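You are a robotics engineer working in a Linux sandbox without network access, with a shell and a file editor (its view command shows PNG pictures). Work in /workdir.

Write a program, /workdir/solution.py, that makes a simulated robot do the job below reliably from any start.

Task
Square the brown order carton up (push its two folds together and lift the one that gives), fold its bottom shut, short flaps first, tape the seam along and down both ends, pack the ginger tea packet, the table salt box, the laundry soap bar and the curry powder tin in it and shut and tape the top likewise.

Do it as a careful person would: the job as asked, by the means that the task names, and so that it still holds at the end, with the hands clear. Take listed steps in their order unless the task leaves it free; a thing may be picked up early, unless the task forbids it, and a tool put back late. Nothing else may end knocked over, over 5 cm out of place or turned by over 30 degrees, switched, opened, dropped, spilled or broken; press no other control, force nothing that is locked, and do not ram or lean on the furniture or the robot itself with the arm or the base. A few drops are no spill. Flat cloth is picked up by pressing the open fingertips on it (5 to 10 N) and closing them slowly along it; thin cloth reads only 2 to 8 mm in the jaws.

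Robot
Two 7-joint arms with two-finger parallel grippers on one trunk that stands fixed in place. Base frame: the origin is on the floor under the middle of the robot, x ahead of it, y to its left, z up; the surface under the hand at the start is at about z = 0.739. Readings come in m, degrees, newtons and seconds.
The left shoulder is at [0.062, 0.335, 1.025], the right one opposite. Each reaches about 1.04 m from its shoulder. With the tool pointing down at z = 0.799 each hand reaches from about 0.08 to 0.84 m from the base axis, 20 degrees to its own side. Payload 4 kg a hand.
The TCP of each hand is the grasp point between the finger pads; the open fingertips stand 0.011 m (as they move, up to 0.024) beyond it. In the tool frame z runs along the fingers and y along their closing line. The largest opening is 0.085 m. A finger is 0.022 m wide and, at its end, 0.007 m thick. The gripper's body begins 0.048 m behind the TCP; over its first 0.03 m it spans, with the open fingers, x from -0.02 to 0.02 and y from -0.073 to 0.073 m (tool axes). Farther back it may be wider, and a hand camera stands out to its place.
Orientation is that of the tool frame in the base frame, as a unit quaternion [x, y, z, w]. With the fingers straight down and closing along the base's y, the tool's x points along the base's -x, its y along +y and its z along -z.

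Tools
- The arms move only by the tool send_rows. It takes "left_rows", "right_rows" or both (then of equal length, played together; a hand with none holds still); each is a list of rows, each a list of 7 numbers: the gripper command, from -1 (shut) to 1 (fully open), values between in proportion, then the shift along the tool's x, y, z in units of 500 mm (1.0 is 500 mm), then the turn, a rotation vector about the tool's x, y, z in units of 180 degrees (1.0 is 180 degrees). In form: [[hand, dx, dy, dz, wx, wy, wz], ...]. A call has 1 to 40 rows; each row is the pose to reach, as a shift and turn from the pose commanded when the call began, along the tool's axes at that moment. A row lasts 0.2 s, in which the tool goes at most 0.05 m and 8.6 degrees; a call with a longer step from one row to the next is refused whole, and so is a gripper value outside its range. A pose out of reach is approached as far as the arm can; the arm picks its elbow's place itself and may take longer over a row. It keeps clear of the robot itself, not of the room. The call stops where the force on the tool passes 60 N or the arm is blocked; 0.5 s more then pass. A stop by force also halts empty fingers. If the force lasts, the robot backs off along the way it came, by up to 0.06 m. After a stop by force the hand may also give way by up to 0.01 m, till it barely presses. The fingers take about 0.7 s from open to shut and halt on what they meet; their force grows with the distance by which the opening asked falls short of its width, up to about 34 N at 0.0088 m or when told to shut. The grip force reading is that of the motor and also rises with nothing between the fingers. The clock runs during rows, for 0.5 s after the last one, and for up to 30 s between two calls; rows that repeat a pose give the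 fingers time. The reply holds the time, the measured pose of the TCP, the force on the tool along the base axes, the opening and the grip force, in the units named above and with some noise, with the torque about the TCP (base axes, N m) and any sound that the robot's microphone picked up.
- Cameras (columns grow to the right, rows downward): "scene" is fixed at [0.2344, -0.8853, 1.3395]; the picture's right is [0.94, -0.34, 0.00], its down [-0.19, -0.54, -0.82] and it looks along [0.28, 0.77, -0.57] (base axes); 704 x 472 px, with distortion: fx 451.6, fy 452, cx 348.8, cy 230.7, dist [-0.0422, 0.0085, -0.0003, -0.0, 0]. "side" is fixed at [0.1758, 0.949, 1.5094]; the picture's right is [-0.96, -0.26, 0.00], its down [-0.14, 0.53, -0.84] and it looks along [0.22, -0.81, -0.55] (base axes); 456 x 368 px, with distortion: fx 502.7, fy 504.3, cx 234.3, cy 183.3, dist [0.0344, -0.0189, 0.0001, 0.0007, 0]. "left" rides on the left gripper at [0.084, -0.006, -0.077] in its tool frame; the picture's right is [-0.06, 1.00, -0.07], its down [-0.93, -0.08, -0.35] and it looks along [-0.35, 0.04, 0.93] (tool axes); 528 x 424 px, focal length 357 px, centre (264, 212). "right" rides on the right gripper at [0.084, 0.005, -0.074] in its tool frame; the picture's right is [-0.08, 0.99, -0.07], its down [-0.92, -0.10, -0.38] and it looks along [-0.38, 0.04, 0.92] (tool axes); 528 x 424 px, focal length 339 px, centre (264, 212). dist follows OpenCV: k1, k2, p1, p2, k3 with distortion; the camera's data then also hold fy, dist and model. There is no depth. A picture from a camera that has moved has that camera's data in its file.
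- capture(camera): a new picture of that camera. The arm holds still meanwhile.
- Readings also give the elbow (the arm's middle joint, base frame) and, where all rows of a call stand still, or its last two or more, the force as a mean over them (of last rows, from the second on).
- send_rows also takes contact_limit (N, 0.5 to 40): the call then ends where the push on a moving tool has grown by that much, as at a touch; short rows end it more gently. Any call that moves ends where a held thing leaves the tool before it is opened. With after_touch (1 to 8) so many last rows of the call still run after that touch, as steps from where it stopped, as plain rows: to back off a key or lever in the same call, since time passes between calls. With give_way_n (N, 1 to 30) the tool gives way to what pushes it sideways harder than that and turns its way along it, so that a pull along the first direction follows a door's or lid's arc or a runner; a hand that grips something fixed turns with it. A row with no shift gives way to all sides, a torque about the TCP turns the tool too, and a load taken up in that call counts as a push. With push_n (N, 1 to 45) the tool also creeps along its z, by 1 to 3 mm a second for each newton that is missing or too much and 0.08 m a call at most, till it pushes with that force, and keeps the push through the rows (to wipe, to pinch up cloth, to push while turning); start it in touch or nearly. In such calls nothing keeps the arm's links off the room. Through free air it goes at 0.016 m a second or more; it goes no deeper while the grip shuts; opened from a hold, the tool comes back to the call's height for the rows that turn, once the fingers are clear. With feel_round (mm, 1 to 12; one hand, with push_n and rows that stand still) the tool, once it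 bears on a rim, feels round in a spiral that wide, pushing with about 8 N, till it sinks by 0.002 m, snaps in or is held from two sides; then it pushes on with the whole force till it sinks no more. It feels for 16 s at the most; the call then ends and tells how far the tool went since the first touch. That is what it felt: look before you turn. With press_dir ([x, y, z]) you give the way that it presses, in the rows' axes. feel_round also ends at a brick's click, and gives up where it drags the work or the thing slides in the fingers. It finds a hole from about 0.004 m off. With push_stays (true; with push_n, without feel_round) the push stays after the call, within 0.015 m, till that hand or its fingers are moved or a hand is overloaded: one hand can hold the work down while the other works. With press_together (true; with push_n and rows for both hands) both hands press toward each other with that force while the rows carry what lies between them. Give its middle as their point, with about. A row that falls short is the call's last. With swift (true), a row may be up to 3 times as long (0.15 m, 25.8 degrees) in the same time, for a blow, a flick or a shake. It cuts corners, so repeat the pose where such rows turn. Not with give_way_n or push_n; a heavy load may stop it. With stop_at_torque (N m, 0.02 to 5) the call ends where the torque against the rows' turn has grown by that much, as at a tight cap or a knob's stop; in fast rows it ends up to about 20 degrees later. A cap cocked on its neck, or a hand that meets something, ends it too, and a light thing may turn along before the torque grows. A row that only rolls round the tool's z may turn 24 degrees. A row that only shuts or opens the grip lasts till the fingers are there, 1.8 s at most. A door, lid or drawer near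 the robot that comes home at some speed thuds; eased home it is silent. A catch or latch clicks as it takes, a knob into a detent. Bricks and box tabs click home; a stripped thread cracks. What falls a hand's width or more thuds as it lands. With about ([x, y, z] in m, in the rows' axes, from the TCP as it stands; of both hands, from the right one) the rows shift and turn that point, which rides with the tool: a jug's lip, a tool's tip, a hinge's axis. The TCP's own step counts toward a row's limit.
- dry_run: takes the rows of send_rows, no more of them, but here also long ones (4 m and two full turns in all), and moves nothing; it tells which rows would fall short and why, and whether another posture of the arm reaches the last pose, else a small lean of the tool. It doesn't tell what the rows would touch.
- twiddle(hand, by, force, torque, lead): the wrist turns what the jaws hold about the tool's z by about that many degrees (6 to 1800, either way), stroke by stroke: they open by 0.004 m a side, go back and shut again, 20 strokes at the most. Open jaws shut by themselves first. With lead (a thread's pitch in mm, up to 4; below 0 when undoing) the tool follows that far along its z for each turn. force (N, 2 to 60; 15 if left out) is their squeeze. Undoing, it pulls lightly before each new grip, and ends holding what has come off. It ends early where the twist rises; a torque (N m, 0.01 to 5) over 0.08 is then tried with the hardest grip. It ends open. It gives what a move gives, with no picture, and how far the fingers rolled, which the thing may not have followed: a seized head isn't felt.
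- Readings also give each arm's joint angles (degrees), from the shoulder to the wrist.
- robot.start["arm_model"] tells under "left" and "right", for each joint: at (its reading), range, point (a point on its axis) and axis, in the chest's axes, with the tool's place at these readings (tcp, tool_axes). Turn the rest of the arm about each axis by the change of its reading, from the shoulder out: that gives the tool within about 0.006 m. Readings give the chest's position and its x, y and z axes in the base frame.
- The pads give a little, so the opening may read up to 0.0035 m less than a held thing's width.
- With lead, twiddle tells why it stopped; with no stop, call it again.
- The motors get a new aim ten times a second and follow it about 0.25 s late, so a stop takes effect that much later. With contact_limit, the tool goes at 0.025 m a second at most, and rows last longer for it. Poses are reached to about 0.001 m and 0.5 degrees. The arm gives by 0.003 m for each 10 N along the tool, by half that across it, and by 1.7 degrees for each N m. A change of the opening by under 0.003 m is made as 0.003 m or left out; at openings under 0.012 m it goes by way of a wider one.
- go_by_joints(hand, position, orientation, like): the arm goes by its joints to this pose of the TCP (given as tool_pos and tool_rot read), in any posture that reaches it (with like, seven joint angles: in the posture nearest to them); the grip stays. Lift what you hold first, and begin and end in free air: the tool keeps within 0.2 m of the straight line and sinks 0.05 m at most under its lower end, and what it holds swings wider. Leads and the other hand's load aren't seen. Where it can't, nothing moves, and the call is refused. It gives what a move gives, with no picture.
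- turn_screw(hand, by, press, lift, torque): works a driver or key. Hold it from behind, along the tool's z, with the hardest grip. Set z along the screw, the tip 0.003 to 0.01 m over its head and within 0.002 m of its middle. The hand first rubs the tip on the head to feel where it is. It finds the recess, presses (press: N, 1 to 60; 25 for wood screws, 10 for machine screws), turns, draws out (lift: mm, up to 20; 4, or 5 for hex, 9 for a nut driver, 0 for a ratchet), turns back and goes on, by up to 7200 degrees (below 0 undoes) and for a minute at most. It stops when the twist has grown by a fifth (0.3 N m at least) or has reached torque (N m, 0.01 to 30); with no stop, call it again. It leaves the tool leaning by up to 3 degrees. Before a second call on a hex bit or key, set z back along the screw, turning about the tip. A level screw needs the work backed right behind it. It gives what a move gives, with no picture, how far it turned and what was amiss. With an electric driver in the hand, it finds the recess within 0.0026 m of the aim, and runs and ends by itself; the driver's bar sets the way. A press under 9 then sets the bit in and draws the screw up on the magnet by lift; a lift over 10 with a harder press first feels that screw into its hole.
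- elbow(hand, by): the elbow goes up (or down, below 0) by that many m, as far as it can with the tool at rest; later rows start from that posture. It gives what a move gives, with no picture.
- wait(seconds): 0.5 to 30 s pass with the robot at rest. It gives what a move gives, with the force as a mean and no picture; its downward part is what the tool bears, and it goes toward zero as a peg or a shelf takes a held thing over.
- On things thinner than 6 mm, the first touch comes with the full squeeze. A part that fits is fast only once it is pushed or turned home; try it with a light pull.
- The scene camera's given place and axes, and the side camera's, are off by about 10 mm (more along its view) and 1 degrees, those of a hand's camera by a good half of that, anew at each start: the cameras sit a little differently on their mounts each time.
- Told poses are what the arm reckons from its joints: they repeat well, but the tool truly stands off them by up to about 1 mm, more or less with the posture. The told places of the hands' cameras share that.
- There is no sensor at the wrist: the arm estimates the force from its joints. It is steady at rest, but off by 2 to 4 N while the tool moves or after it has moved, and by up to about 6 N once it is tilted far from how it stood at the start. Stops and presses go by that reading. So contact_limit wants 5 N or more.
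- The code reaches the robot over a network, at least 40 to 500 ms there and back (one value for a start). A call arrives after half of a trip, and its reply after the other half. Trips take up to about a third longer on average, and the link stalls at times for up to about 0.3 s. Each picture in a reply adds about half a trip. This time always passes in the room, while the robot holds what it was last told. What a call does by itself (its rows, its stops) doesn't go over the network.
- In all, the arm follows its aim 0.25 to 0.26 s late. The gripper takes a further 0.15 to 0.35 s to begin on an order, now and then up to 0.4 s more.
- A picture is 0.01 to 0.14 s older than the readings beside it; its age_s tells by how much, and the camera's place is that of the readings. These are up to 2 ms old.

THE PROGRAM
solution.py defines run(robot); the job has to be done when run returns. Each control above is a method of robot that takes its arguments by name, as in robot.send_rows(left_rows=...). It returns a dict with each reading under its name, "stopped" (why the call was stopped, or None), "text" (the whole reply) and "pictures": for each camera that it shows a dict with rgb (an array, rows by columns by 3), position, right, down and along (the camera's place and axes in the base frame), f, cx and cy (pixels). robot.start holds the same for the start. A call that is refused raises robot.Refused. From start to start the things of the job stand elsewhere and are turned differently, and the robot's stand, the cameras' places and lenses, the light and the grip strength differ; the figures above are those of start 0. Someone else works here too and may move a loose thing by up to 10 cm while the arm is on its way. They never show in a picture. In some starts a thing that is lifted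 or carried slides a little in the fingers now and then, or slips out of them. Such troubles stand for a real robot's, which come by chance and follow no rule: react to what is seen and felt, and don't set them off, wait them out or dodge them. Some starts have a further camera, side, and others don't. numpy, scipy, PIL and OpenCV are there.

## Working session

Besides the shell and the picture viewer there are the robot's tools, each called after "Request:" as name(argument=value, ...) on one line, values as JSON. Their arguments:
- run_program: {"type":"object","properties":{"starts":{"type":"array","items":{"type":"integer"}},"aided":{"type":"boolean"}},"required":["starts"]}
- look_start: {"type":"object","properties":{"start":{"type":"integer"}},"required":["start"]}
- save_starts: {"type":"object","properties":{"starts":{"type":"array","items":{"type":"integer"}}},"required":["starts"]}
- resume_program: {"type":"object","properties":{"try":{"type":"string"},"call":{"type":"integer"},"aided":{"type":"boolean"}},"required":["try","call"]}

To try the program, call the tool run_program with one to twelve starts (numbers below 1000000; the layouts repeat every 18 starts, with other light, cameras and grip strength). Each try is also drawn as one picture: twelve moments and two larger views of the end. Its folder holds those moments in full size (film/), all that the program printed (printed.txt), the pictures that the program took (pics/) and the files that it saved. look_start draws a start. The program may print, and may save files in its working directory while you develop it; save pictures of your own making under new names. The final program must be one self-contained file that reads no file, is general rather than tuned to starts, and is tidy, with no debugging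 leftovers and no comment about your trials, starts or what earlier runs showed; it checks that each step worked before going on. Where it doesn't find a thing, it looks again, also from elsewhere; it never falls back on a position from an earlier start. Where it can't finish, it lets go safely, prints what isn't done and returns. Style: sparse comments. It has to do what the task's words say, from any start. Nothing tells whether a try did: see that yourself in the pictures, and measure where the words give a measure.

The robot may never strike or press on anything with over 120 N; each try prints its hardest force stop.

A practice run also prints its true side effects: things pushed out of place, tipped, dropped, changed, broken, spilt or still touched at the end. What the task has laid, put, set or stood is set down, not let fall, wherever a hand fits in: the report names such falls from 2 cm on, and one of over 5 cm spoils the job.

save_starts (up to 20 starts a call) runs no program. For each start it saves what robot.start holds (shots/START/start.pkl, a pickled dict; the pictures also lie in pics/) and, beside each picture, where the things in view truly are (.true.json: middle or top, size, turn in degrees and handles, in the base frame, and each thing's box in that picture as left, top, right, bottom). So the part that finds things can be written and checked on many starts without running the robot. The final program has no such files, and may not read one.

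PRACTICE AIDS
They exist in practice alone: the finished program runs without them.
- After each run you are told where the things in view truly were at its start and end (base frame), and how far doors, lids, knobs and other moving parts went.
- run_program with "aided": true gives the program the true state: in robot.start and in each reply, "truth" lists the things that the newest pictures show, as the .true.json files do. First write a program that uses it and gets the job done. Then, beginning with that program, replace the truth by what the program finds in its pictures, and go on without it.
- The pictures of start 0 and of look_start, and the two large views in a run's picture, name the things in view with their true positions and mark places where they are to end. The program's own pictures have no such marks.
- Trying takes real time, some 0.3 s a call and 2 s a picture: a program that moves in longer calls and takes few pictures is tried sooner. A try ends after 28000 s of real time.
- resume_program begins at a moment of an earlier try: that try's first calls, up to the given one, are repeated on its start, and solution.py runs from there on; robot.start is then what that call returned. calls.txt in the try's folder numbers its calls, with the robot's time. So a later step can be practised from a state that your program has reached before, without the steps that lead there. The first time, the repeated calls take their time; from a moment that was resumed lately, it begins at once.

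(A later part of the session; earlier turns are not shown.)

View /workdir/v/m_scene_0.png

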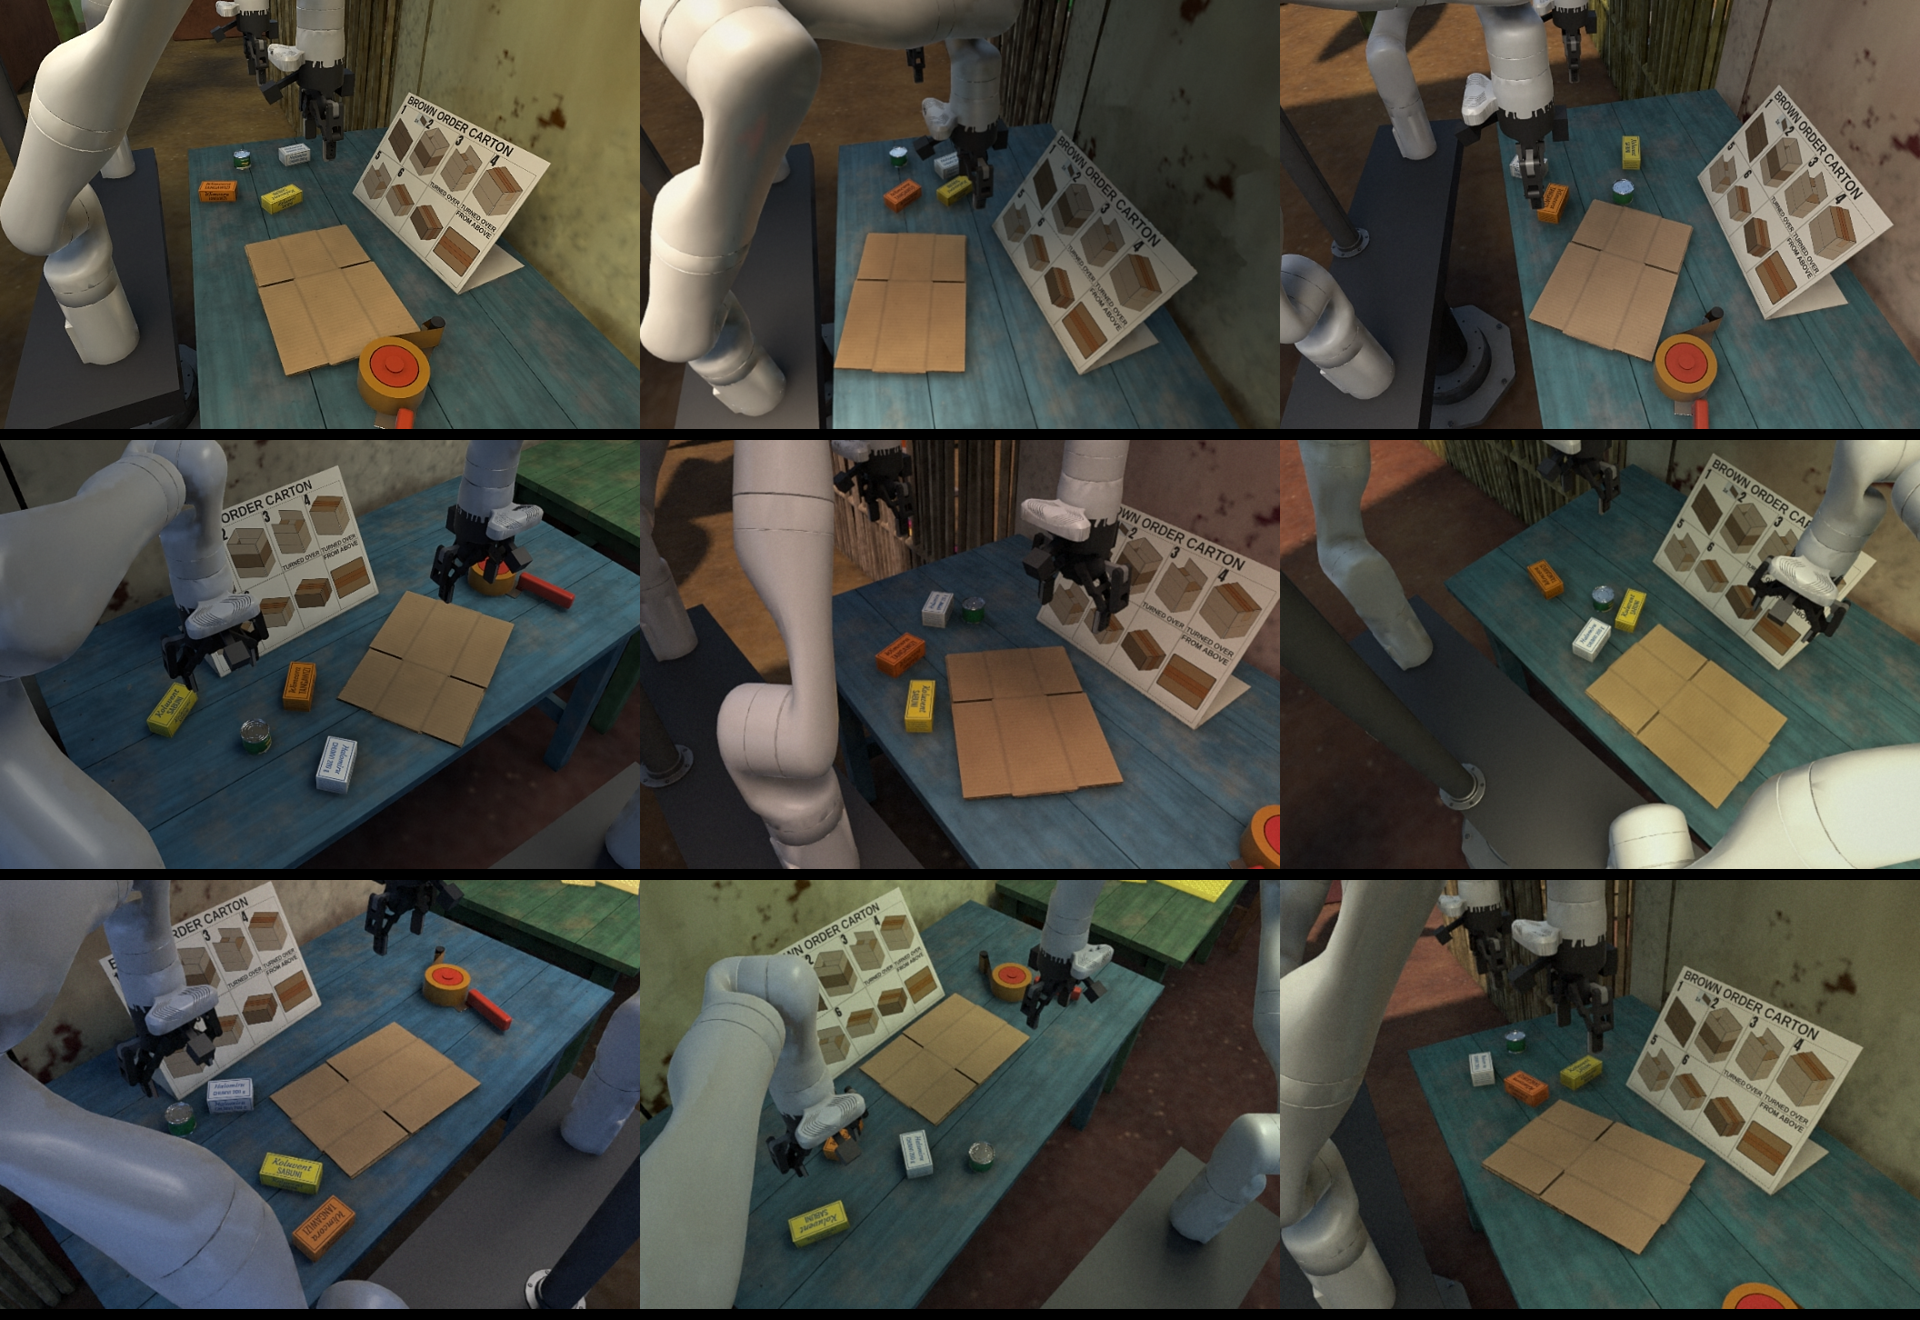

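View /workdir/v/m_scene_9.png

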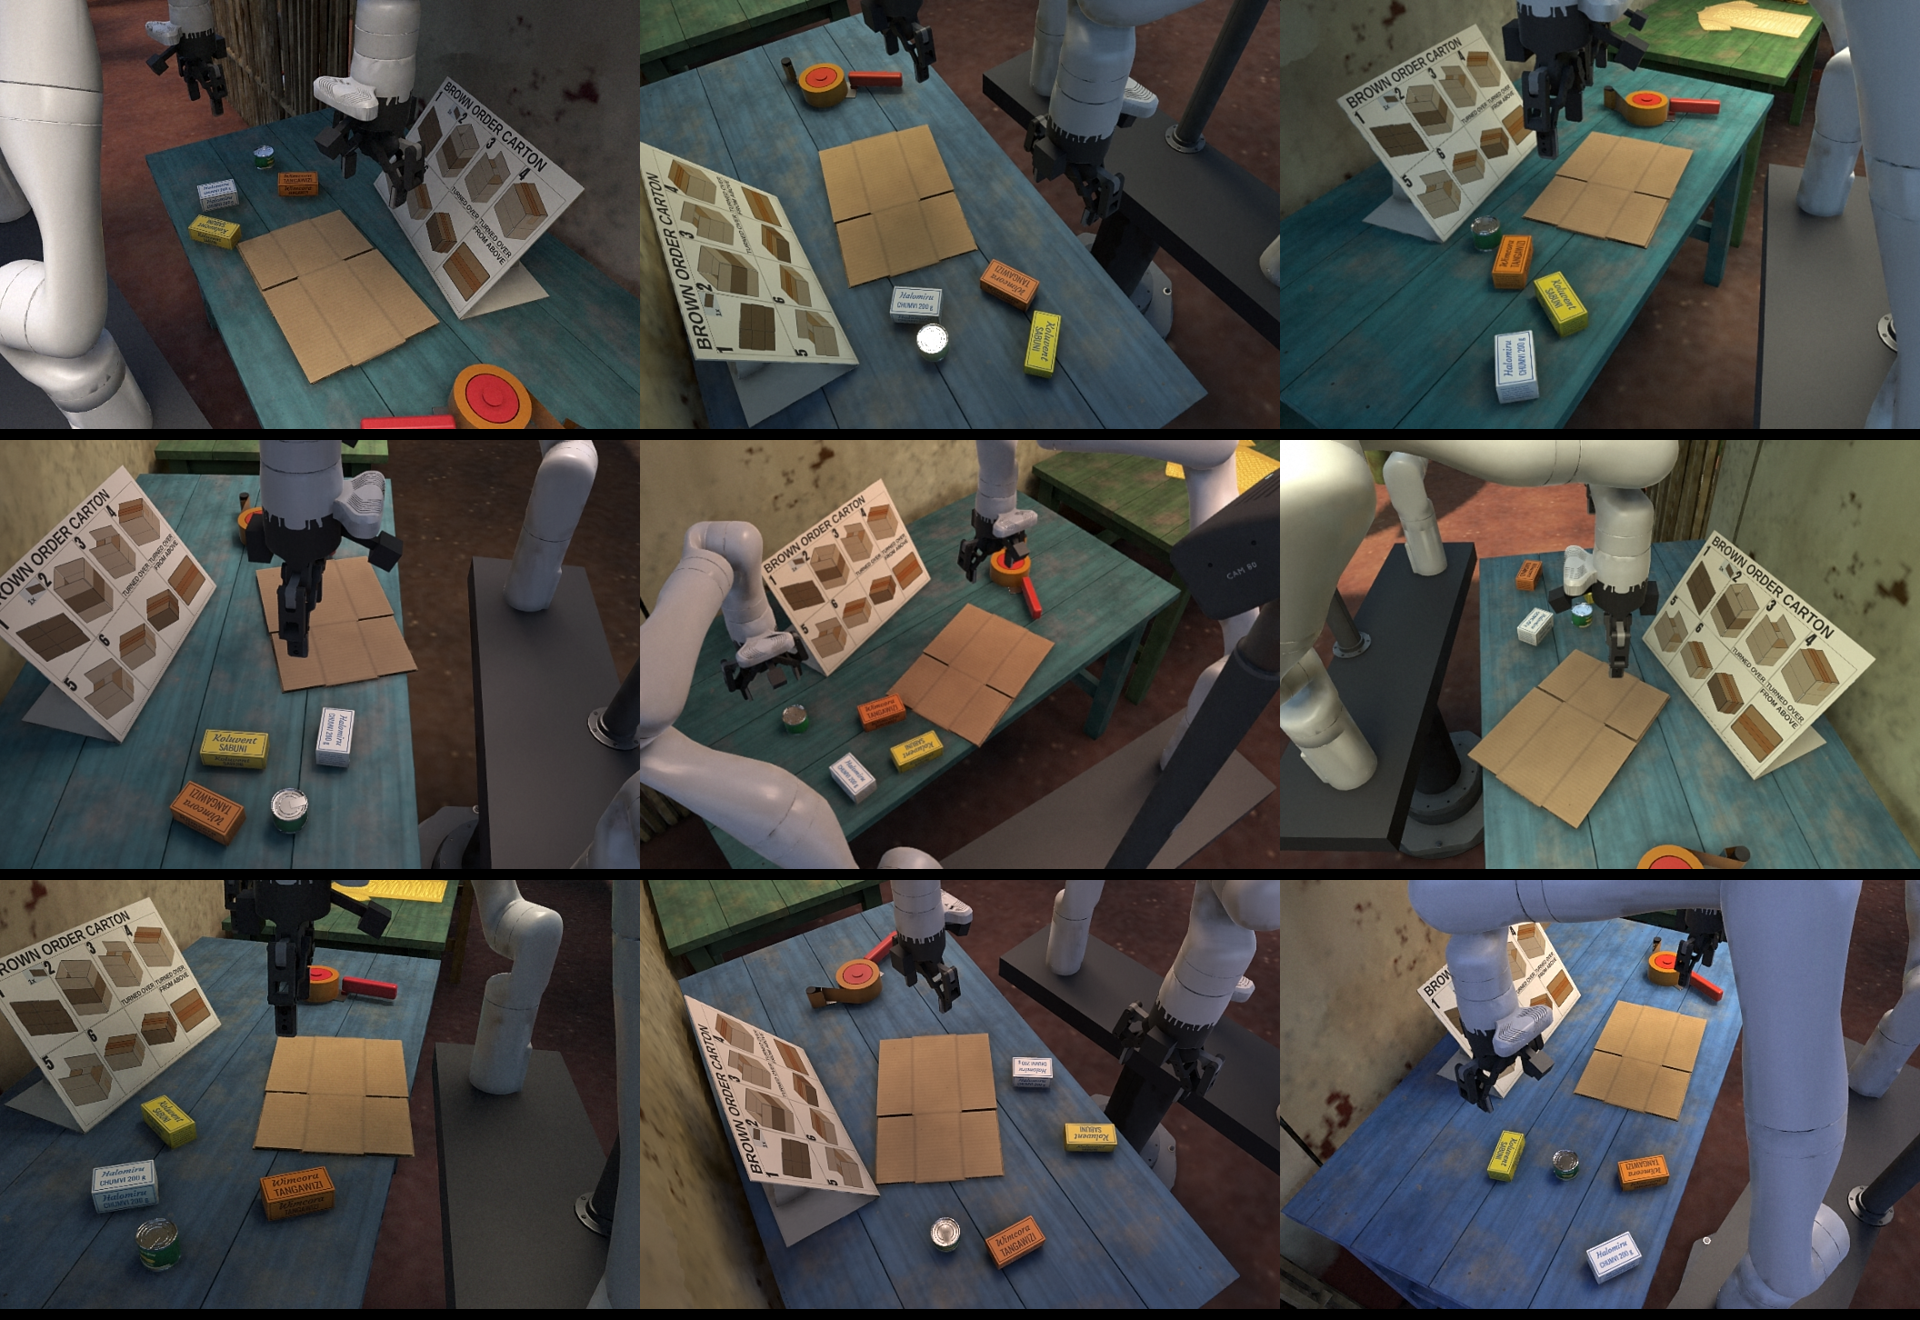

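```bash
cd /workdir && python3 -c "
import json,glob,pickle
seen=set()
for s in range(18):
    T={}
    for f in glob.glob(f'shots/{s}/pics/*.true.json'):
        for t in json.load(open(f))['things']: T[t['name']]=t
    c=T['brown order carton']
    print(s,'carton',c['centre'],c['yaw'],[ (n,t['centre'],t['yaw']) for n,t in T.items() if ('gun' in n or 'leaflet' in n) and 'yaw' in t])
    for n,t in T.items():
        if n not in seen:
            seen.add(n)
            if 'gun' in n or 'tape' in n or 'right top' in n: print(t)
print(seen)
"
python3 -c "
from PIL import Image
a=Image.open('shots/15/pics/000_scene.png').crop((0,10,260,270)).resize((1040,1040),Image.LANCZOS)
b=Image.open('shots/0/pics/000_scene.png').crop((380,90,620,330)).resize((1040,1040),Image.LANCZOS)
m=Image.new('RGB',(2080,1040));m.paste(a,(0,0));m.paste(b,(1040,0));m.resize((1560,780),Image.LANCZOS).save('v/a.png')
"
```

```text
0 carton [0.46, -0.254, 0.74] -91.0 []
1 carton [0.392, -0.12, 0.741] -107.0 [('carton leaflet', [0.731, -0.244, 0.872], -85.0)]
{'name': 'brown order carton right top flap', 'centre': [0.421, -0.316, 0.743], 'handles': [[0.45, -0.325, 0.743]], 'moves': 'turns', 'axis': [-0.29, -0.96, 0.03], 'pivot': [0.385, -0.305, 0.743], 'now': -0.0, 'shut_open': [90.0, 0.0]}
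2 carton [0.592, -0.087, 0.751] -118.0 []
3 carton [0.518, -0.25, 0.736] -60.0 [('carton leaflet', [0.864, -0.131, 0.867], -84.0)]
4 carton [0.524, -0.236, 0.738] -125.0 []
5 carton [0.375, -0.137, 0.732] -92.0 [('carton leaflet', [0.715, -0.126, 0.863], -99.0), ('red tape gun', [0.42, -0.593, 0.759], 15.0)]
{'name': 'red tape gun', 'centre': [0.42, -0.593, 0.759], 'size': [0.307, 0.125, 0.058], 'yaw': 15.0, 'tilt': 0, 'foot_top_z': [0.73, 0.788], 'handles': [[0.335, -0.635, 0.759]]}
6 carton [0.42, -0.046, 0.745] -95.0 []
7 carton [0.704, -0.191, 0.746] -84.0 [('red tape gun', [0.74, -0.585, 0.773], 25.0)]
8 carton [0.471, -0.194, 0.747] -66.0 []
9 carton [0.498, -0.246, 0.74] -104.0 []
10 carton [0.577, -0.194, 0.734] -108.0 [('carton leaflet', [0.861, -0.216, 0.864], -95.0)]
11 carton [0.49, -0.207, 0.75] -96.0 [('carton leaflet', [0.813, -0.23, 0.881], -95.0), ('red tape gun', [0.446, -0.613, 0.777], 9.0)]
12 carton [0.43, -0.141, 0.733] -69.0 []
13 carton [0.483, -0.032, 0.75] -66.0 []
14 carton [0.524, -0.171, 0.737] -125.0 []
15 carton [0.342, -0.182, 0.741] -86.0 [('carton leaflet', [0.774, -0.296, 0.872], -107.0), ('red tape gun', [0.401, -0.662, 0.768], -14.0)]
16 carton [0.631, -0.185, 0.733] -130.0 [('carton leaflet', [0.85, -0.386, 0.864], -102.0), ('red tape gun', [0.46, -0.652, 0.76], 13.0)]
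17 carton [0.515, 0.007, 0.746] -71.0 []
{'brown order carton left top flap', 'brown order carton back top flap', 'brown order carton back bottom flap', 'ginger tea packet', 'table salt box', 'red tape gun', 'laundry soap bar', 'carton leaflet', 'brown order carton right bottom flap', 'brown order carton', 'brown order carton right wall', 'brown order carton back wall', 'brown order carton inside', 'brown order carton left wall', 'brown order carton right top flap', 'curry powder tin', 'brown order carton left bottom flap', 'brown order carton front top flap', 'brown order carton front bottom flap'}
```

View /workdir/v/a.png

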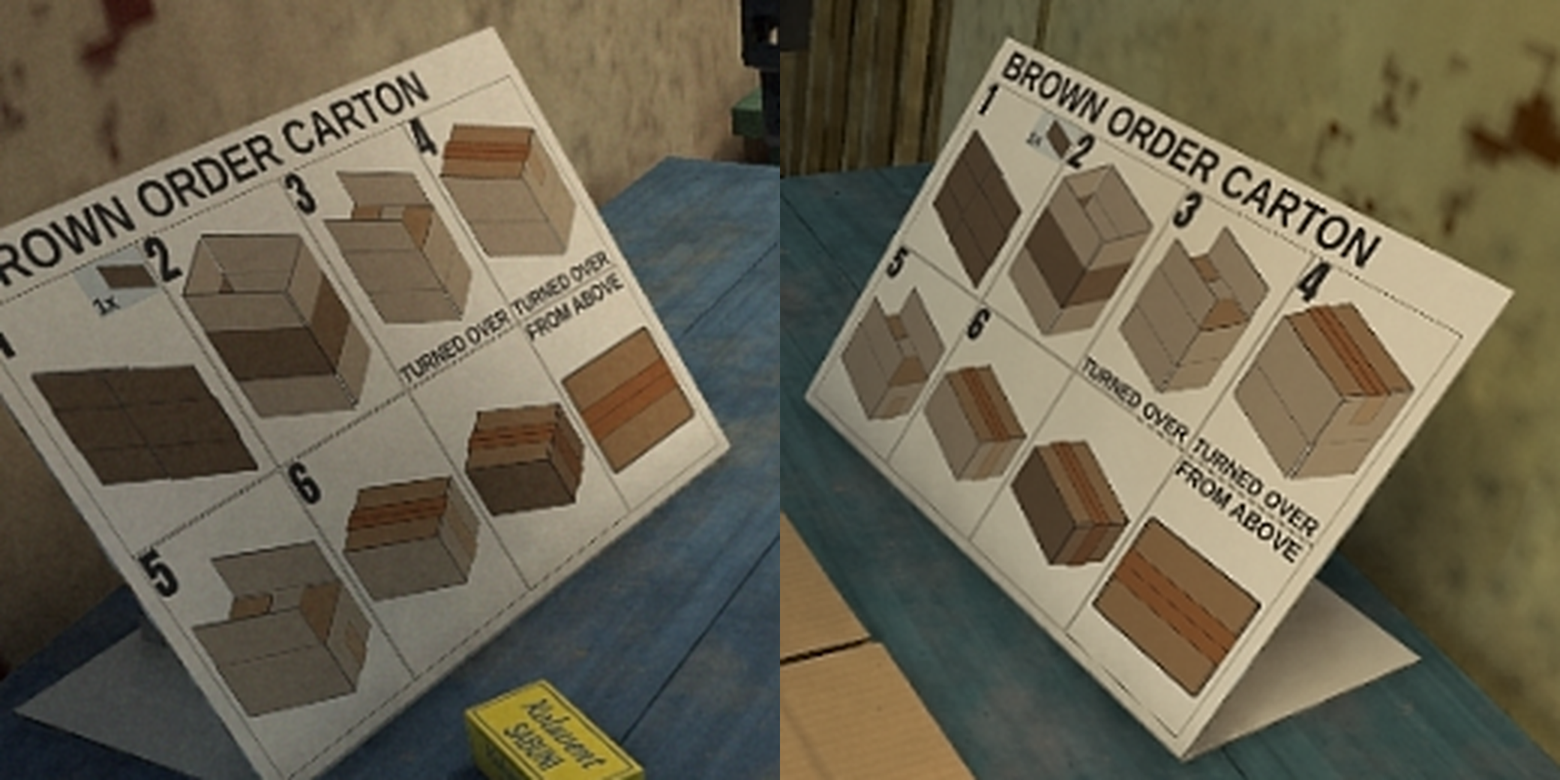

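```bash
mkdir -p /workdir/dev && cd /workdir/dev && cat > base.py <<'EOF'
import math
import numpy as np
import cv2
from scipy.spatial.transform import Rotation as Rot

X, Y, Z = np.eye(3)


def unit(v):
    v = np.asarray(v, float)
    return v / np.linalg.norm(v)


def turn(axis, deg):
    return Rot.from_rotvec(unit(axis) * math.radians(deg)).as_matrix()


def frame(z, x):
    z = unit(z)
    x = unit(np.asarray(x, float) - z * np.dot(x, z))
    return np.column_stack([x, np.cross(z, x), z])


def down(yaw=0.0):
    return turn(Z, yaw) @ frame(-Z, -X)


def angle(a, b):
    return math.degrees(np.linalg.norm(Rot.from_matrix(a.T @ b).as_rotvec()))


def blend(a, b, s):
    return a[0] + s * (b[0] - a[0]), a[1] @ Rot.from_rotvec(s * Rot.from_matrix(a[1].T @ b[1]).as_rotvec()).as_matrix()


class Bot:
    def __init__(self, robot):
        self.robot = robot
        self.last = robot.start
        self.aim = {h: self.pose(h) for h in ('left', 'right')}
        self.jaw = {h: self.gap(h) for h in ('left', 'right')}

    def pose(self, h):
        return np.array(self.last[h + '_tool_pos'], float), Rot.from_quat(self.last[h + '_tool_rot']).as_matrix()

    def gap(self, h):
        return self.last[h + '_finger_gap']

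    def force(self, h):
        return np.array(self.last[h + '_wrist_force'], float)

    def joints(self, h):
        return np.array(self.last[h + '_joint angles'], float)

    def row(self, h, p, R, jaw):
        p0, R0 = self.aim[h]
        return [float(np.clip(jaw / 0.0425 - 1, -1, 1))] + list(map(float, R0.T @ (p - p0) / 0.5)) + \
            list(map(float, Rot.from_matrix(R0.T @ R).as_rotvec() / math.pi))

    def play(self, tracks, **opts):
        n = max(len(t) for t in tracks.values())
        for i in range(0, n, 40):
            part = {h: [t[min(k, len(t) - 1)] for k in range(i, min(i + 40, n))] for h, t in tracks.items()}
            self.last = self.robot.send_rows(**{h + '_rows': [self.row(h, *r) for r in t] for h, t in part.items()}, **opts)
            for h, t in part.items():
                self.aim[h] = t[-1][:2]
                self.jaw[h] = t[-1][2]
                if self.last['stopped'] or np.linalg.norm(self.pose(h)[0] - t[-1][0]) > 0.02:
                    self.aim[h] = self.pose(h)
            if self.last['stopped']:
                break
        return self.last['stopped']

    def move(self, step=0.04, deg=8.0, hold=0, jaw=None, opts=None, **goals):
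        goals = {h: g if isinstance(g, list) else [g] for h, g in goals.items()}
        now = {h: self.aim[h] for h in goals}
        tracks = {h: [] for h in goals}
        for k in range(max(len(g) for g in goals.values())):
            to = {h: g[min(k, len(g) - 1)] for h, g in goals.items()}
            to = {h: (np.asarray(g[0], float), g[1]) for h, g in to.items()}
            n = max(max(np.linalg.norm(to[h][0] - now[h][0]) / step, angle(now[h][1], to[h][1]) / deg) for h in goals)
            n = max(1, math.ceil(n))
            for h in goals:
                j = (jaw or {}).get(h, self.jaw[h])
                tracks[h] += [blend(now[h], to[h], (i + 1) / n) + (j,) for i in range(n)]
            now = to
        for t in tracks.values():
            t += [t[-1]] * hold
        return self.play(tracks, **(opts or {}))

    def grip(self, **jaws):
        return self.play({h: [self.aim[h] + (j,)] * 2 for h, j in jaws.items()})

    def look(self, cam):
        self.last = self.robot.capture(camera=cam)
        return self.last['pictures'][cam]

    def by_joints(self, h, p, R, like=None):
        extra = {} if like is None else {'like': list(map(float, like))}
        self.last = self.robot.go_by_joints(hand=h, position=list(map(float, p)), orientation=list(map(float, Rot.from_matrix(R).as_quat())), **extra)
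        self.aim[h] = self.pose(h)
EOF
cat > dbg.py <<'EOF'

np.set_printoptions(precision=4, suppress=True, linewidth=200)


def truth(rep):
    t = rep.get('truth')
    if t is None:
        return {}
    if isinstance(t, dict):
        t = t.get('things', t)
    if isinstance(t, dict):
        out = {}
        for v in t.values():
            for a in (v['things'] if isinstance(v, dict) else v):
                out[a['name']] = a
        return out
    return {a['name']: a for a in t}


def cam_pose(eye, at, up, h='right'):
    # tool pose whose camera sits at eye and looks at `at`
    Rc = frame(np.array([-0.37, 0.04, 0.93]), X)
    R = frame(np.asarray(at, float) - np.asarray(eye, float), up) @ Rc.T
    return np.asarray(eye, float) - R @ np.array([0.084, 0, -0.075]), R


def say(b, tag):
    r = b.last
    print(tag, 't', r['t'], 'stop', r['stopped'], *[f"| {h[0]} {np.array(r[h+'_tool_pos'])} F {r[h+'_wrist_force']} gap {r[h+'_finger_gap']} g {r[h+'_grip_force']}" for h in ('left', 'right')])
EOF
cat > e1.py <<'EOF'


def run(robot):
    b = Bot(robot)
    print(type(robot.start.get('truth')), str(robot.start.get('truth'))[:300])
    print([a for a in dir(robot) if not a.startswith('_')])
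    g = np.array([0.42, -0.593, 0.759])
    b.move(left=(np.array([0.35, 0.3, 1.05]), down()))
    print(b.last['text'], b.last.keys(), b.last.get('pictures', {}).keys())
    for eye, at, up in [(g + [0, 0, 0.35], g, -X), (g + [0.07, 0.02, 0.2], g + [0.07, 0.02, 0], -X), (g + [-0.03, 0.0, 0.2], g + [-0.03, 0, 0], -X),
                    (g + [0.05, 0.2, 0.16], g + [0.05, 0, 0], Z), (g + [-0.03, 0.2, 0.16], g + [0.0, 0, 0], Z), (g + [0.0, -0.16, 0.2], g + [0.02, 0, 0], -Y)]:
        p, R = cam_pose(eye, at, up)
        print(p)
        b.move(right=(p, R), hold=2)
        say(b, 'm')
        print(b.joints('right'))
        b.look('right')
        print({k: v for k, v in truth(b.last).items() if 'gun' in k or 'tape' in k})
    print(b.last['text'])
EOF
cat base.py dbg.py e1.py > ../solution.py
```

```text
(no output)
```

Request:
run_program(starts=[5], aided=true)

```text
start 5: the program ran to its end; ended at 19 s after 13 calls; force stops 0; side effects: none; picture: runs/002_start5/film.png
truly, at the start (base frame, m): brown order carton middle [0.375, -0.137, 0.732], turned -92.0 degrees; ginger tea packet middle [0.41, 0.251, 0.748], turned 75.0 degrees; brown order carton inside top [0.331, -0.136, 0.809], turned -92.0 degrees; table salt box middle [0.355, 0.041, 0.75], turned 12.0 degrees; laundry soap bar middle [0.481, 0.03, 0.747], turned 22.0 degrees; curry powder tin middle [0.458, 0.099, 0.751], turned 11.0 degrees; brown order carton back top flap middle [0.459, -0.29, 0.741], turned to 0.0 degrees (shut 90.0, open 0.0); brown order carton back wall middle [0.37, -0.287, 0.741], turned to 178.0 degrees (shut 90.0, open 0.0); brown order carton front top flap middle [0.464, -0.141, 0.732], turned to 0.0 degrees (shut 90.0, open 0.0);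 brown order carton left top flap middle [0.461, -0.11, 0.739], turned to 0.0 degrees (shut 90.0, open 0.0); brown order carton back bottom flap middle [0.281, -0.284, 0.741], turned to 0.0 degrees (shut 90.0, open 0.0); brown order carton left wall middle [0.376, -0.107, 0.739], turned to 2.0 degrees (shut 90.0, open 0.0); carton leaflet middle [0.715, -0.126, 0.863], turned -99.0 degrees; brown order carton front bottom flap middle [0.287, -0.134, 0.732], turned to 0.0 degrees (shut 90.0, open 0.0); brown order carton left bottom flap middle [0.292, -0.104, 0.739], turned to 0.0 degrees (shut 90.0, open 0.0); red tape gun middle [0.42, -0.593, 0.759], turned 15.0 degrees
truly, at the end (base frame, m): brown order carton middle [0.375, -0.137, 0.732], turned -92.0 degrees; ginger tea packet middle [0.41, 0.251, 0.748], turned 75.0 degrees; brown order carton inside top [0.331, -0.136, 0.809], turned -92.0 degrees; table salt box middle [0.355, 0.041, 0.75], turned 12.0 degrees; laundry soap bar middle [0.481, 0.03, 0.747], turned 22.0 degrees; curry powder tin middle [0.458, 0.099, 0.751], turned 11.0 degrees; red tape gun middle [0.42, -0.593, 0.759], turned 15.0 degrees; brown order carton back wall middle [0.37, -0.287, 0.741], turned to 178.0 degrees (shut 90.0, open 0.0); brown order carton back top flap middle [0.459, -0.29, 0.741], turned to 0.0 degrees (shut 90.0, open 0.0); brown order carton back bottom flap middle [0.281, -0.284, 0.741], turned to 0.0 degrees (shut 90.0, open 0.0); brown order carton front top flap middle [0.464, -0.141, 0.732], turned to 0.0 degrees (shut 90.0, open 0.0); brown order carton front bottom flap middle [0.287, -0.134, 0.732], turned to 0.0 degrees (shut 90.0, open 0.0); brown order carton left top flap middle [0.461, -0.11,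 0.739], turned to 0.0 degrees (shut 90.0, open 0.0); brown order carton left wall middle [0.376, -0.107, 0.739], turned to 2.0 degrees (shut 90.0, open 0.0); brown order carton left bottom flap middle [0.292, -0.104, 0.739], turned to 0.0 degrees (shut 90.0, open 0.0)
truly, parts that move: brown order carton back top flap turns from 90 (shut) to 0 (open) degrees: 0 at the start, 0 to 0 on the way, 0 at the end; brown order carton back wall turns from 90 (shut) to 0 (open) degrees: 178 at the start, 178 to 178 on the way, 178 at the end; brown order carton front top flap turns from 90 (shut) to 0 (open) degrees: 0 at the start, 0 to 0 on the way, 0 at the end; brown order carton left top flap turns from 90 (shut) to 0 (open) degrees: 0 at the start, 0 to 0 on the way, 0 at the end; brown order carton back bottom flap turns from 90 (shut) to 0 (open) degrees: 0 at the start, 0 to 0 on the way, 0 at the end; brown order carton left wall turns from 90 (shut) to 0 (open) degrees: 2 at the start, 2 to 2 on the way, 2 at the end; brown order carton front bottom flap turns from 90 (shut) to 0 (open) degrees: 0 at the start, 0 to 0 on the way, 0 at the end; brown order carton left bottom flap turns from 90 (shut) to 0 (open) degrees: 0 at the start, 0 to 0 on the way, 0 at the end
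[])
[ 0.4704 -0.5962  1.0083]
m t 5.2 stop None | l [0.35   0.2995 1.0505] F [1.1, -1.7, 0.9] gap 0.0853 g 0.1 | r [ 0.4703 -0.5908  1.0079] F [-1.1, -0.1, 0.2] gap 0.0853 g 0.0
[-51.3  57.1 -75.7  58.7  55.5 117.2 175.5]
{'red tape gun': {'name': 'red tape gun', 'centre': [0.42, -0.593, 0.759], 'size': [0.307, 0.125, 0.058], 'yaw': 15.0, 'tilt': 0, 'foot_top_z': [0.73, 0.788], 'handles': [[0.335, -0.635, 0.759]]}}
[ 0.5404 -0.5762  0.8583]
m t 8.6 stop None | l [0.3501 0.2995 1.0505] F [1.1, -2.2, 1.0] gap 0.0853 g 0.1 | r [ 0.5406 -0.5712  0.8587] F [-0.3, 0.5, -0.4] gap 0.0853 g 0.0
[-43.   70.8 -69.9  56.1  62.3 106.3 171.8]
{'red tape gun': {'name': 'red tape gun', 'centre': [0.42, -0.593, 0.759], 'size': [0.307, 0.125, 0.058], 'yaw': 15.0, 'tilt': 0, 'foot_top_z': [0.73, 0.788], 'handles': [[0.335, -0.635, 0.759]]}}
[ 0.4404 -0.5962  0.8583]
m t 10.9 stop None | l [0.3498 0.2996 1.0505] F [1.0, -2.3, 0.7] gap 0.0853 g 0.1 | r [ 0.4401 -0.5911  0.8581] F [-0.9, 0.9, 0.4] gap 0.0853 g 0.1
[-58.2  66.2 -73.   79.4  60.1 100.2 165.4]
{'red tape gun': {'name': 'red tape gun', 'centre': [0.42, -0.593, 0.759], 'size': [0.307, 0.125, 0.058], 'yaw': 15.0, 'tilt': 0, 'foot_top_z': [0.73, 0.788], 'handles': [[0.335, -0.635, 0.759]]}}
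[ 0.4732 -0.4401  0.8168]
m t 14.3 stop None | l [0.3497 0.2998 1.0506] F [1.4, -1.8, 0.6] gap 0.0853 g 0.2 | r [ 0.4662 -0.4647  0.8241] F [-1.1, 1.4, 0.4] gap 0.0853 g 0.1
[-14.   74.7 -53.7  98.1  82.  117.4 175.3]
{'red tape gun': {'name': 'red tape gun', 'centre': [0.42, -0.593, 0.759], 'size': [0.307, 0.125, 0.058], 'yaw': 15.0, 'tilt': 0, 'foot_top_z': [0.73, 0.788], 'handles': [[0.335, -0.635, 0.759]]}}
[ 0.4003 -0.4397  0.817 ]
m t 16.8 stop None | l [0.3497 0.2998 1.0505] F [1.6, -1.7, 0.8] gap 0.0853 g 0.0 | r [ 0.3996 -0.4397  0.8168] F [-2.0, 0.5, 0.5] gap 0.0853 g 0.1
[  5.1  72.8 -36.8 123.3  79.8 106.4 162.7]
{'red tape gun': {'name': 'red tape gun', 'centre': [0.42, -0.593, 0.759], 'size': [0.307, 0.125, 0.058], 'yaw': 15.0, 'tilt': 0, 'foot_top_z': [0.73, 0.788], 'handles': [[0.335, -0.635, 0.759]]}}
[ 0.4279 -0.6509  0.9122]
m t 18.8 stop None | l [0.3498 0.2997 1.0505] F [1.6, -2.4, 0.6] gap 0.0853 g 0.1 | r [ 0.4061 -0.4847  0.8376] F [-1.0, 1.1, 0.4] gap 0.0853 g 0.0
[-21.3  62.6 -57.1 132.   88.8 102.5 175.6]
{'red tape gun': {'name': 'red tape gun', 'centre': [0.42, -0.593, 0.759], 'size': [0.307, 0.125, 0.058], 'yaw': 15.0, 'tilt': 0, 'foot_top_z': [0.73, 0.788], 'handles': [[0.335, -0.635, 0.759]]}}
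taken
```

```bash
cd /workdir && ls runs/002_start5 runs/002_start5/pics && head -c 2500 runs/002_start5/printed.txt; cat runs/002_start5/calls.txt
cat > dev/mont.py <<'EOF'
import sys
from PIL import Image, ImageDraw
# mont.py out cols width files...
out, cols, W = sys.argv[1], int(sys.argv[2]), int(sys.argv[3])
fs = sys.argv[4:]
ims = []
for f in fs:
    crop = None
    if '@' in f:
        f, c = f.split('@'); crop = tuple(map(int, c.split(',')))
    im = Image.open(f).convert('RGB')
    if crop: im = im.crop(crop)
    im = im.resize((W, int(im.height * W / im.width)), Image.LANCZOS)
    ImageDraw.Draw(im).text((3, 3), '/'.join(f.split('/')[-3:]).replace('/pics', '').replace('.png', ''), fill=(255, 255, 0))
    ims.append(im)
H = max(i.height for i in ims)
m = Image.new('RGB', (W * cols, H * ((len(ims) + cols - 1) // cols)))
for i, im in enumerate(ims): m.paste(im, ((i % cols) * W, (i // cols) * H))
m.save(out)
EOF
python3 dev/mont.py v/a.png 3 640 $(ls runs/002_start5/pics/*right.png | tail -6)
```

```text
runs/002_start5:
calls.txt
film
film.png
pics
printed.txt
solution.py

runs/002_start5/pics:
000_left.json
000_left.png
000_right.json
000_right.png
000_scene.json
000_scene.png
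000_side.json
000_side.png
004_right.json
004_right.png
006_right.json
006_right.png
009_right.json
009_right.png
011_right.json
011_right.png
014_right.json
014_right.png
016_right.json
016_right.png
<class 'list'> [{'name': 'brown order carton', 'centre': [0.375, -0.137, 0.732], 'size': [0.21, 0.101, 0.004], 'yaw': -92.0, 'tilt': 0, 'foot_top_z': [0.73, 0.734]}, {'name': 'ginger tea packet', 'centre': [0.41, 0.251, 0.748], 'size': [0.095, 0.05, 0.036], 'yaw': 75.0, 'tilt': 0, 'foot_top_z': [0.73, 0.766]}, {'n
['Refused', 'start']
t: 1.8
left_tool_pos: [0.3497, 0.3, 1.0506]
left_tool_rot: [0.001, 1.0, -0.001, 0.0]
left_wrist_force: [0.7, -2.0, -0.1]
left_moment: [0.26, 0.01, -0.23]
left_finger_gap: 0.0853
left_grip_force: 0.0
left_joint angles: [-26.2, -0.9, -30.9, 106.5, -0.5, 74.2, 175.5]
left_elbow: [0.0481, 0.3309, 1.4449]
right_tool_pos: [0.4691, -0.2754, 1.0168]
right_tool_rot: [0.001, 1.0, 0.001, 0.0]
right_wrist_force: [0.0, -0.6, -0.2]
right_moment: [0.11, 0.01, 0.05]
right_finger_gap: 0.0853
right_grip_force: 0.0
right_joint angles: [-39.4, 38.7, -81.8, 91.6, 38.4, 83.5, 134.6]
right_elbow: [0.2529, -0.5018, 1.3572]
left joints allow a turn about the tool's z of: [0.0, -350.0]
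chest position: [-0.0, -0.0, 1.0248]
chest axes: [[1.0, 0.0001, 0.0], [-0.0001, 1.0, 0.0], [0.0, 0.0, 1.0]] dict_keys(['stopped', 'text', 't', 'left_tool_pos', 'left_tool_rot', 'left_wrist_force', 'left_moment', 'left_finger_gap', 'left_grip_force', 'left_joint angles', 'left_elbow', 'right_tool_pos', 'right_tool_rot', 'right_wrist_force', 'right_moment', 'right_finger_gap', 'right_grip_force', 'right_joint angles', 'right_elbow', "left joints allow a turn about the tool's z of", 'chest position', 'chest axes', 'truth', 'pictures']) dict_keys([])
[ 0.4704 -0.5962  1.0083]
m t 5.2 stop None | l [0.35   0.2995 1.0505] F [1.1, -1.7, 0.9] gap 0.0853 g 0.1 | r [ 0.4703 -0.5908  1.0079] F [-1.1, -0.1, 0.2] gap 0.0853 g 0.0
[-51.3  57.1 -75.7  58.7  55.5 117.2 175.5]
{'red tape gun': {'name': 'red tape gun', 'centre': [0.42, -0.593, 0.759], 'size': [0.307, 0.125, 0.058], 'yaw': 15.0, 'tilt': 0, 'foot_top_z': [0.73, 0.788], 'handles': [[0.335, -0.635, 0.759]]}}
[ 0.5404 -0.5762  0.8583]
m t 8.6 stop None | l [0.3501 0.2995 1.0505] F [1.1, -2.2, 1.0] gap 0.0853 g 0.1 | r [ 0.5406 -0.5712  0.8587] F [-0.3, 0.5, -0.4] gap 0.0853 g 0.0
[-43.   70.8 -69.9  56.1  62.3 106.3 171.8]
{'red tape gun': {'name': 'red tape gun', 'centre': [0.42, -0.593, 0.759], 'size': [0.307, 0.125, 0.058], 'yaw': 15.0, 'tilt': 0, 'foot_top_z': [0.73, 0.788], 'handles': [[0.335, -0.635, 0.759]]}}
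[ 0.4404 -0.5962  0.8583]
m t 10.9 stop None | l [0.3498 0.2996 1.0505] F [1.0, -2.3, 0.7] gap 0.0853 g 0.1 | r1 1.8 s send_rows
2 5.2 s send_rows
3 5.5 s capture
4 8.6 s send_rows
5 8.9 s capture
6 10.9 s send_rows
7 11.2 s capture
8 14.3 s send_rows
9 14.7 s capture
10 16.8 s send_rows
11 17.1 s capture
12 18.8 s send_rows
13 19.1 s capture
```

View /workdir/v/a.png

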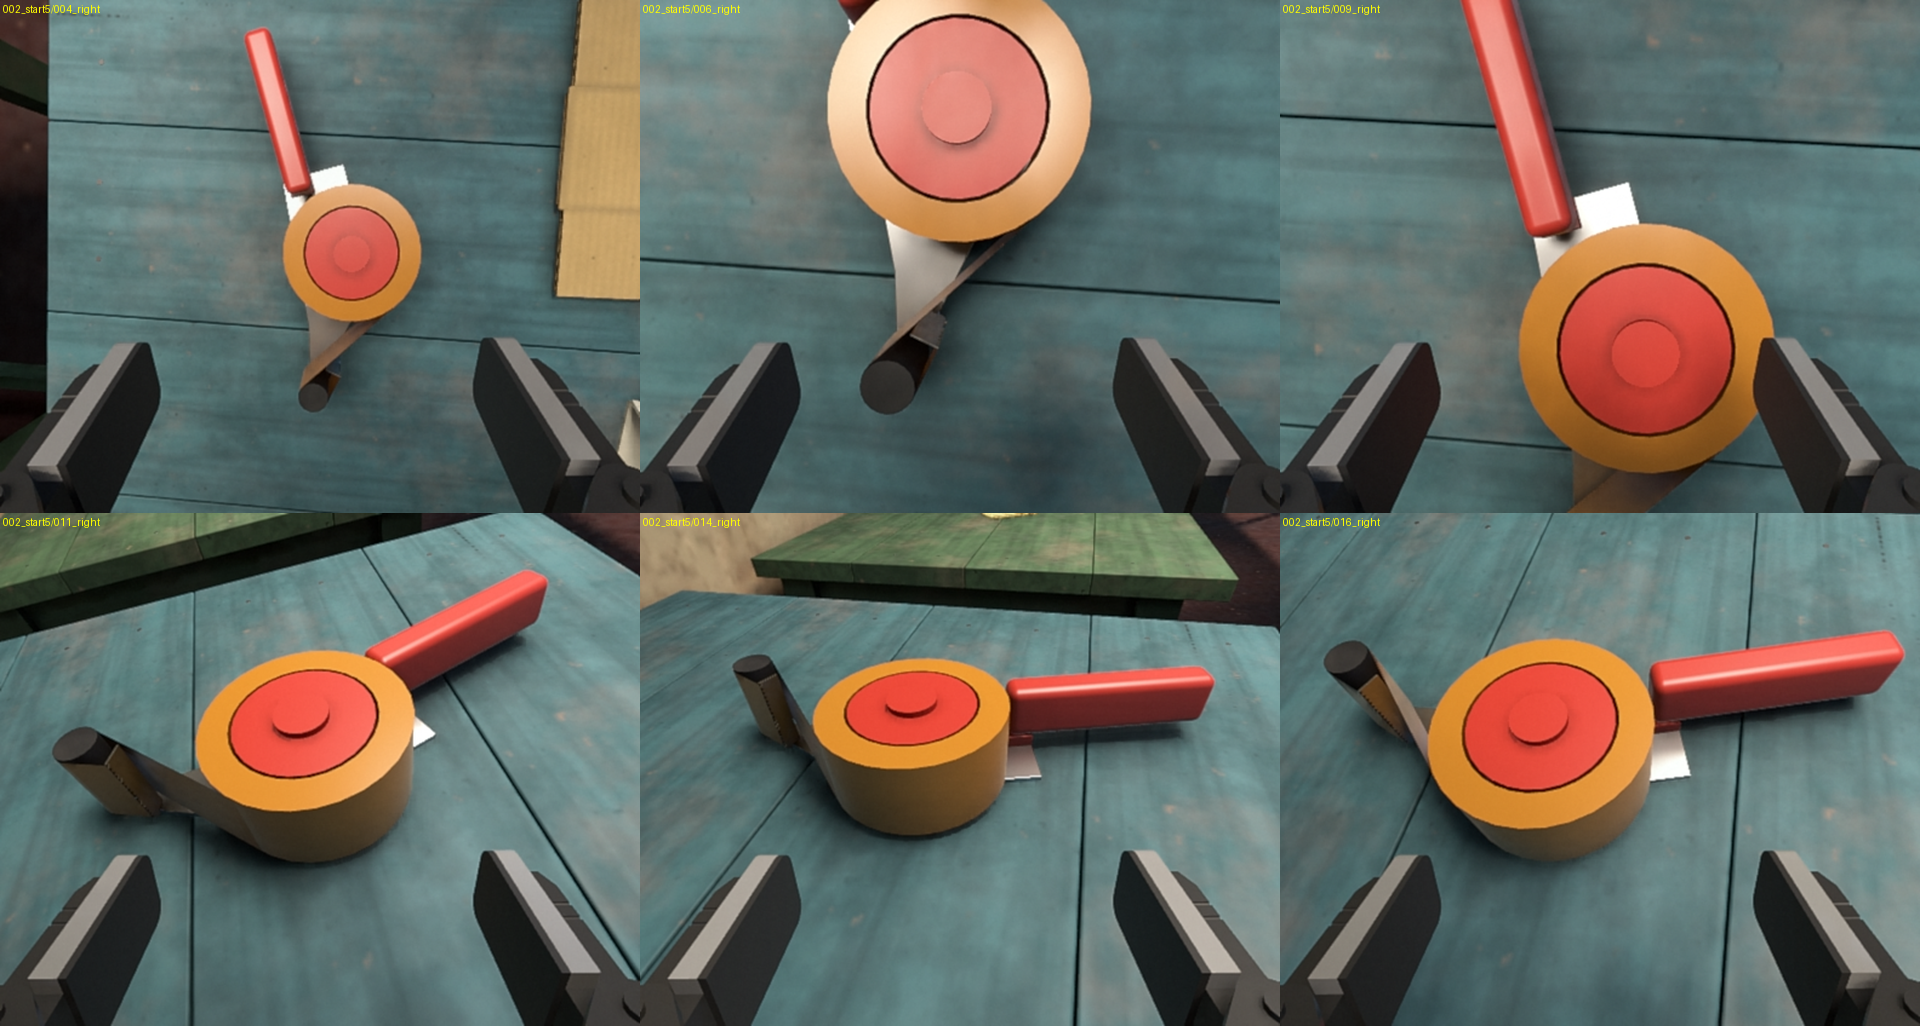

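```bash
cd /workdir && R=runs/002_start5/pics; python3 dev/mont.py v/a.png 3 560 $R/006_right.png@160,170,340,350 $R/011_right.png@25,140,205,320 $R/014_right.png@55,90,195,230 $R/016_right.png@20,85,160,225 $R/004_right.png@210,220,340,350
```

```text
(no output)
```

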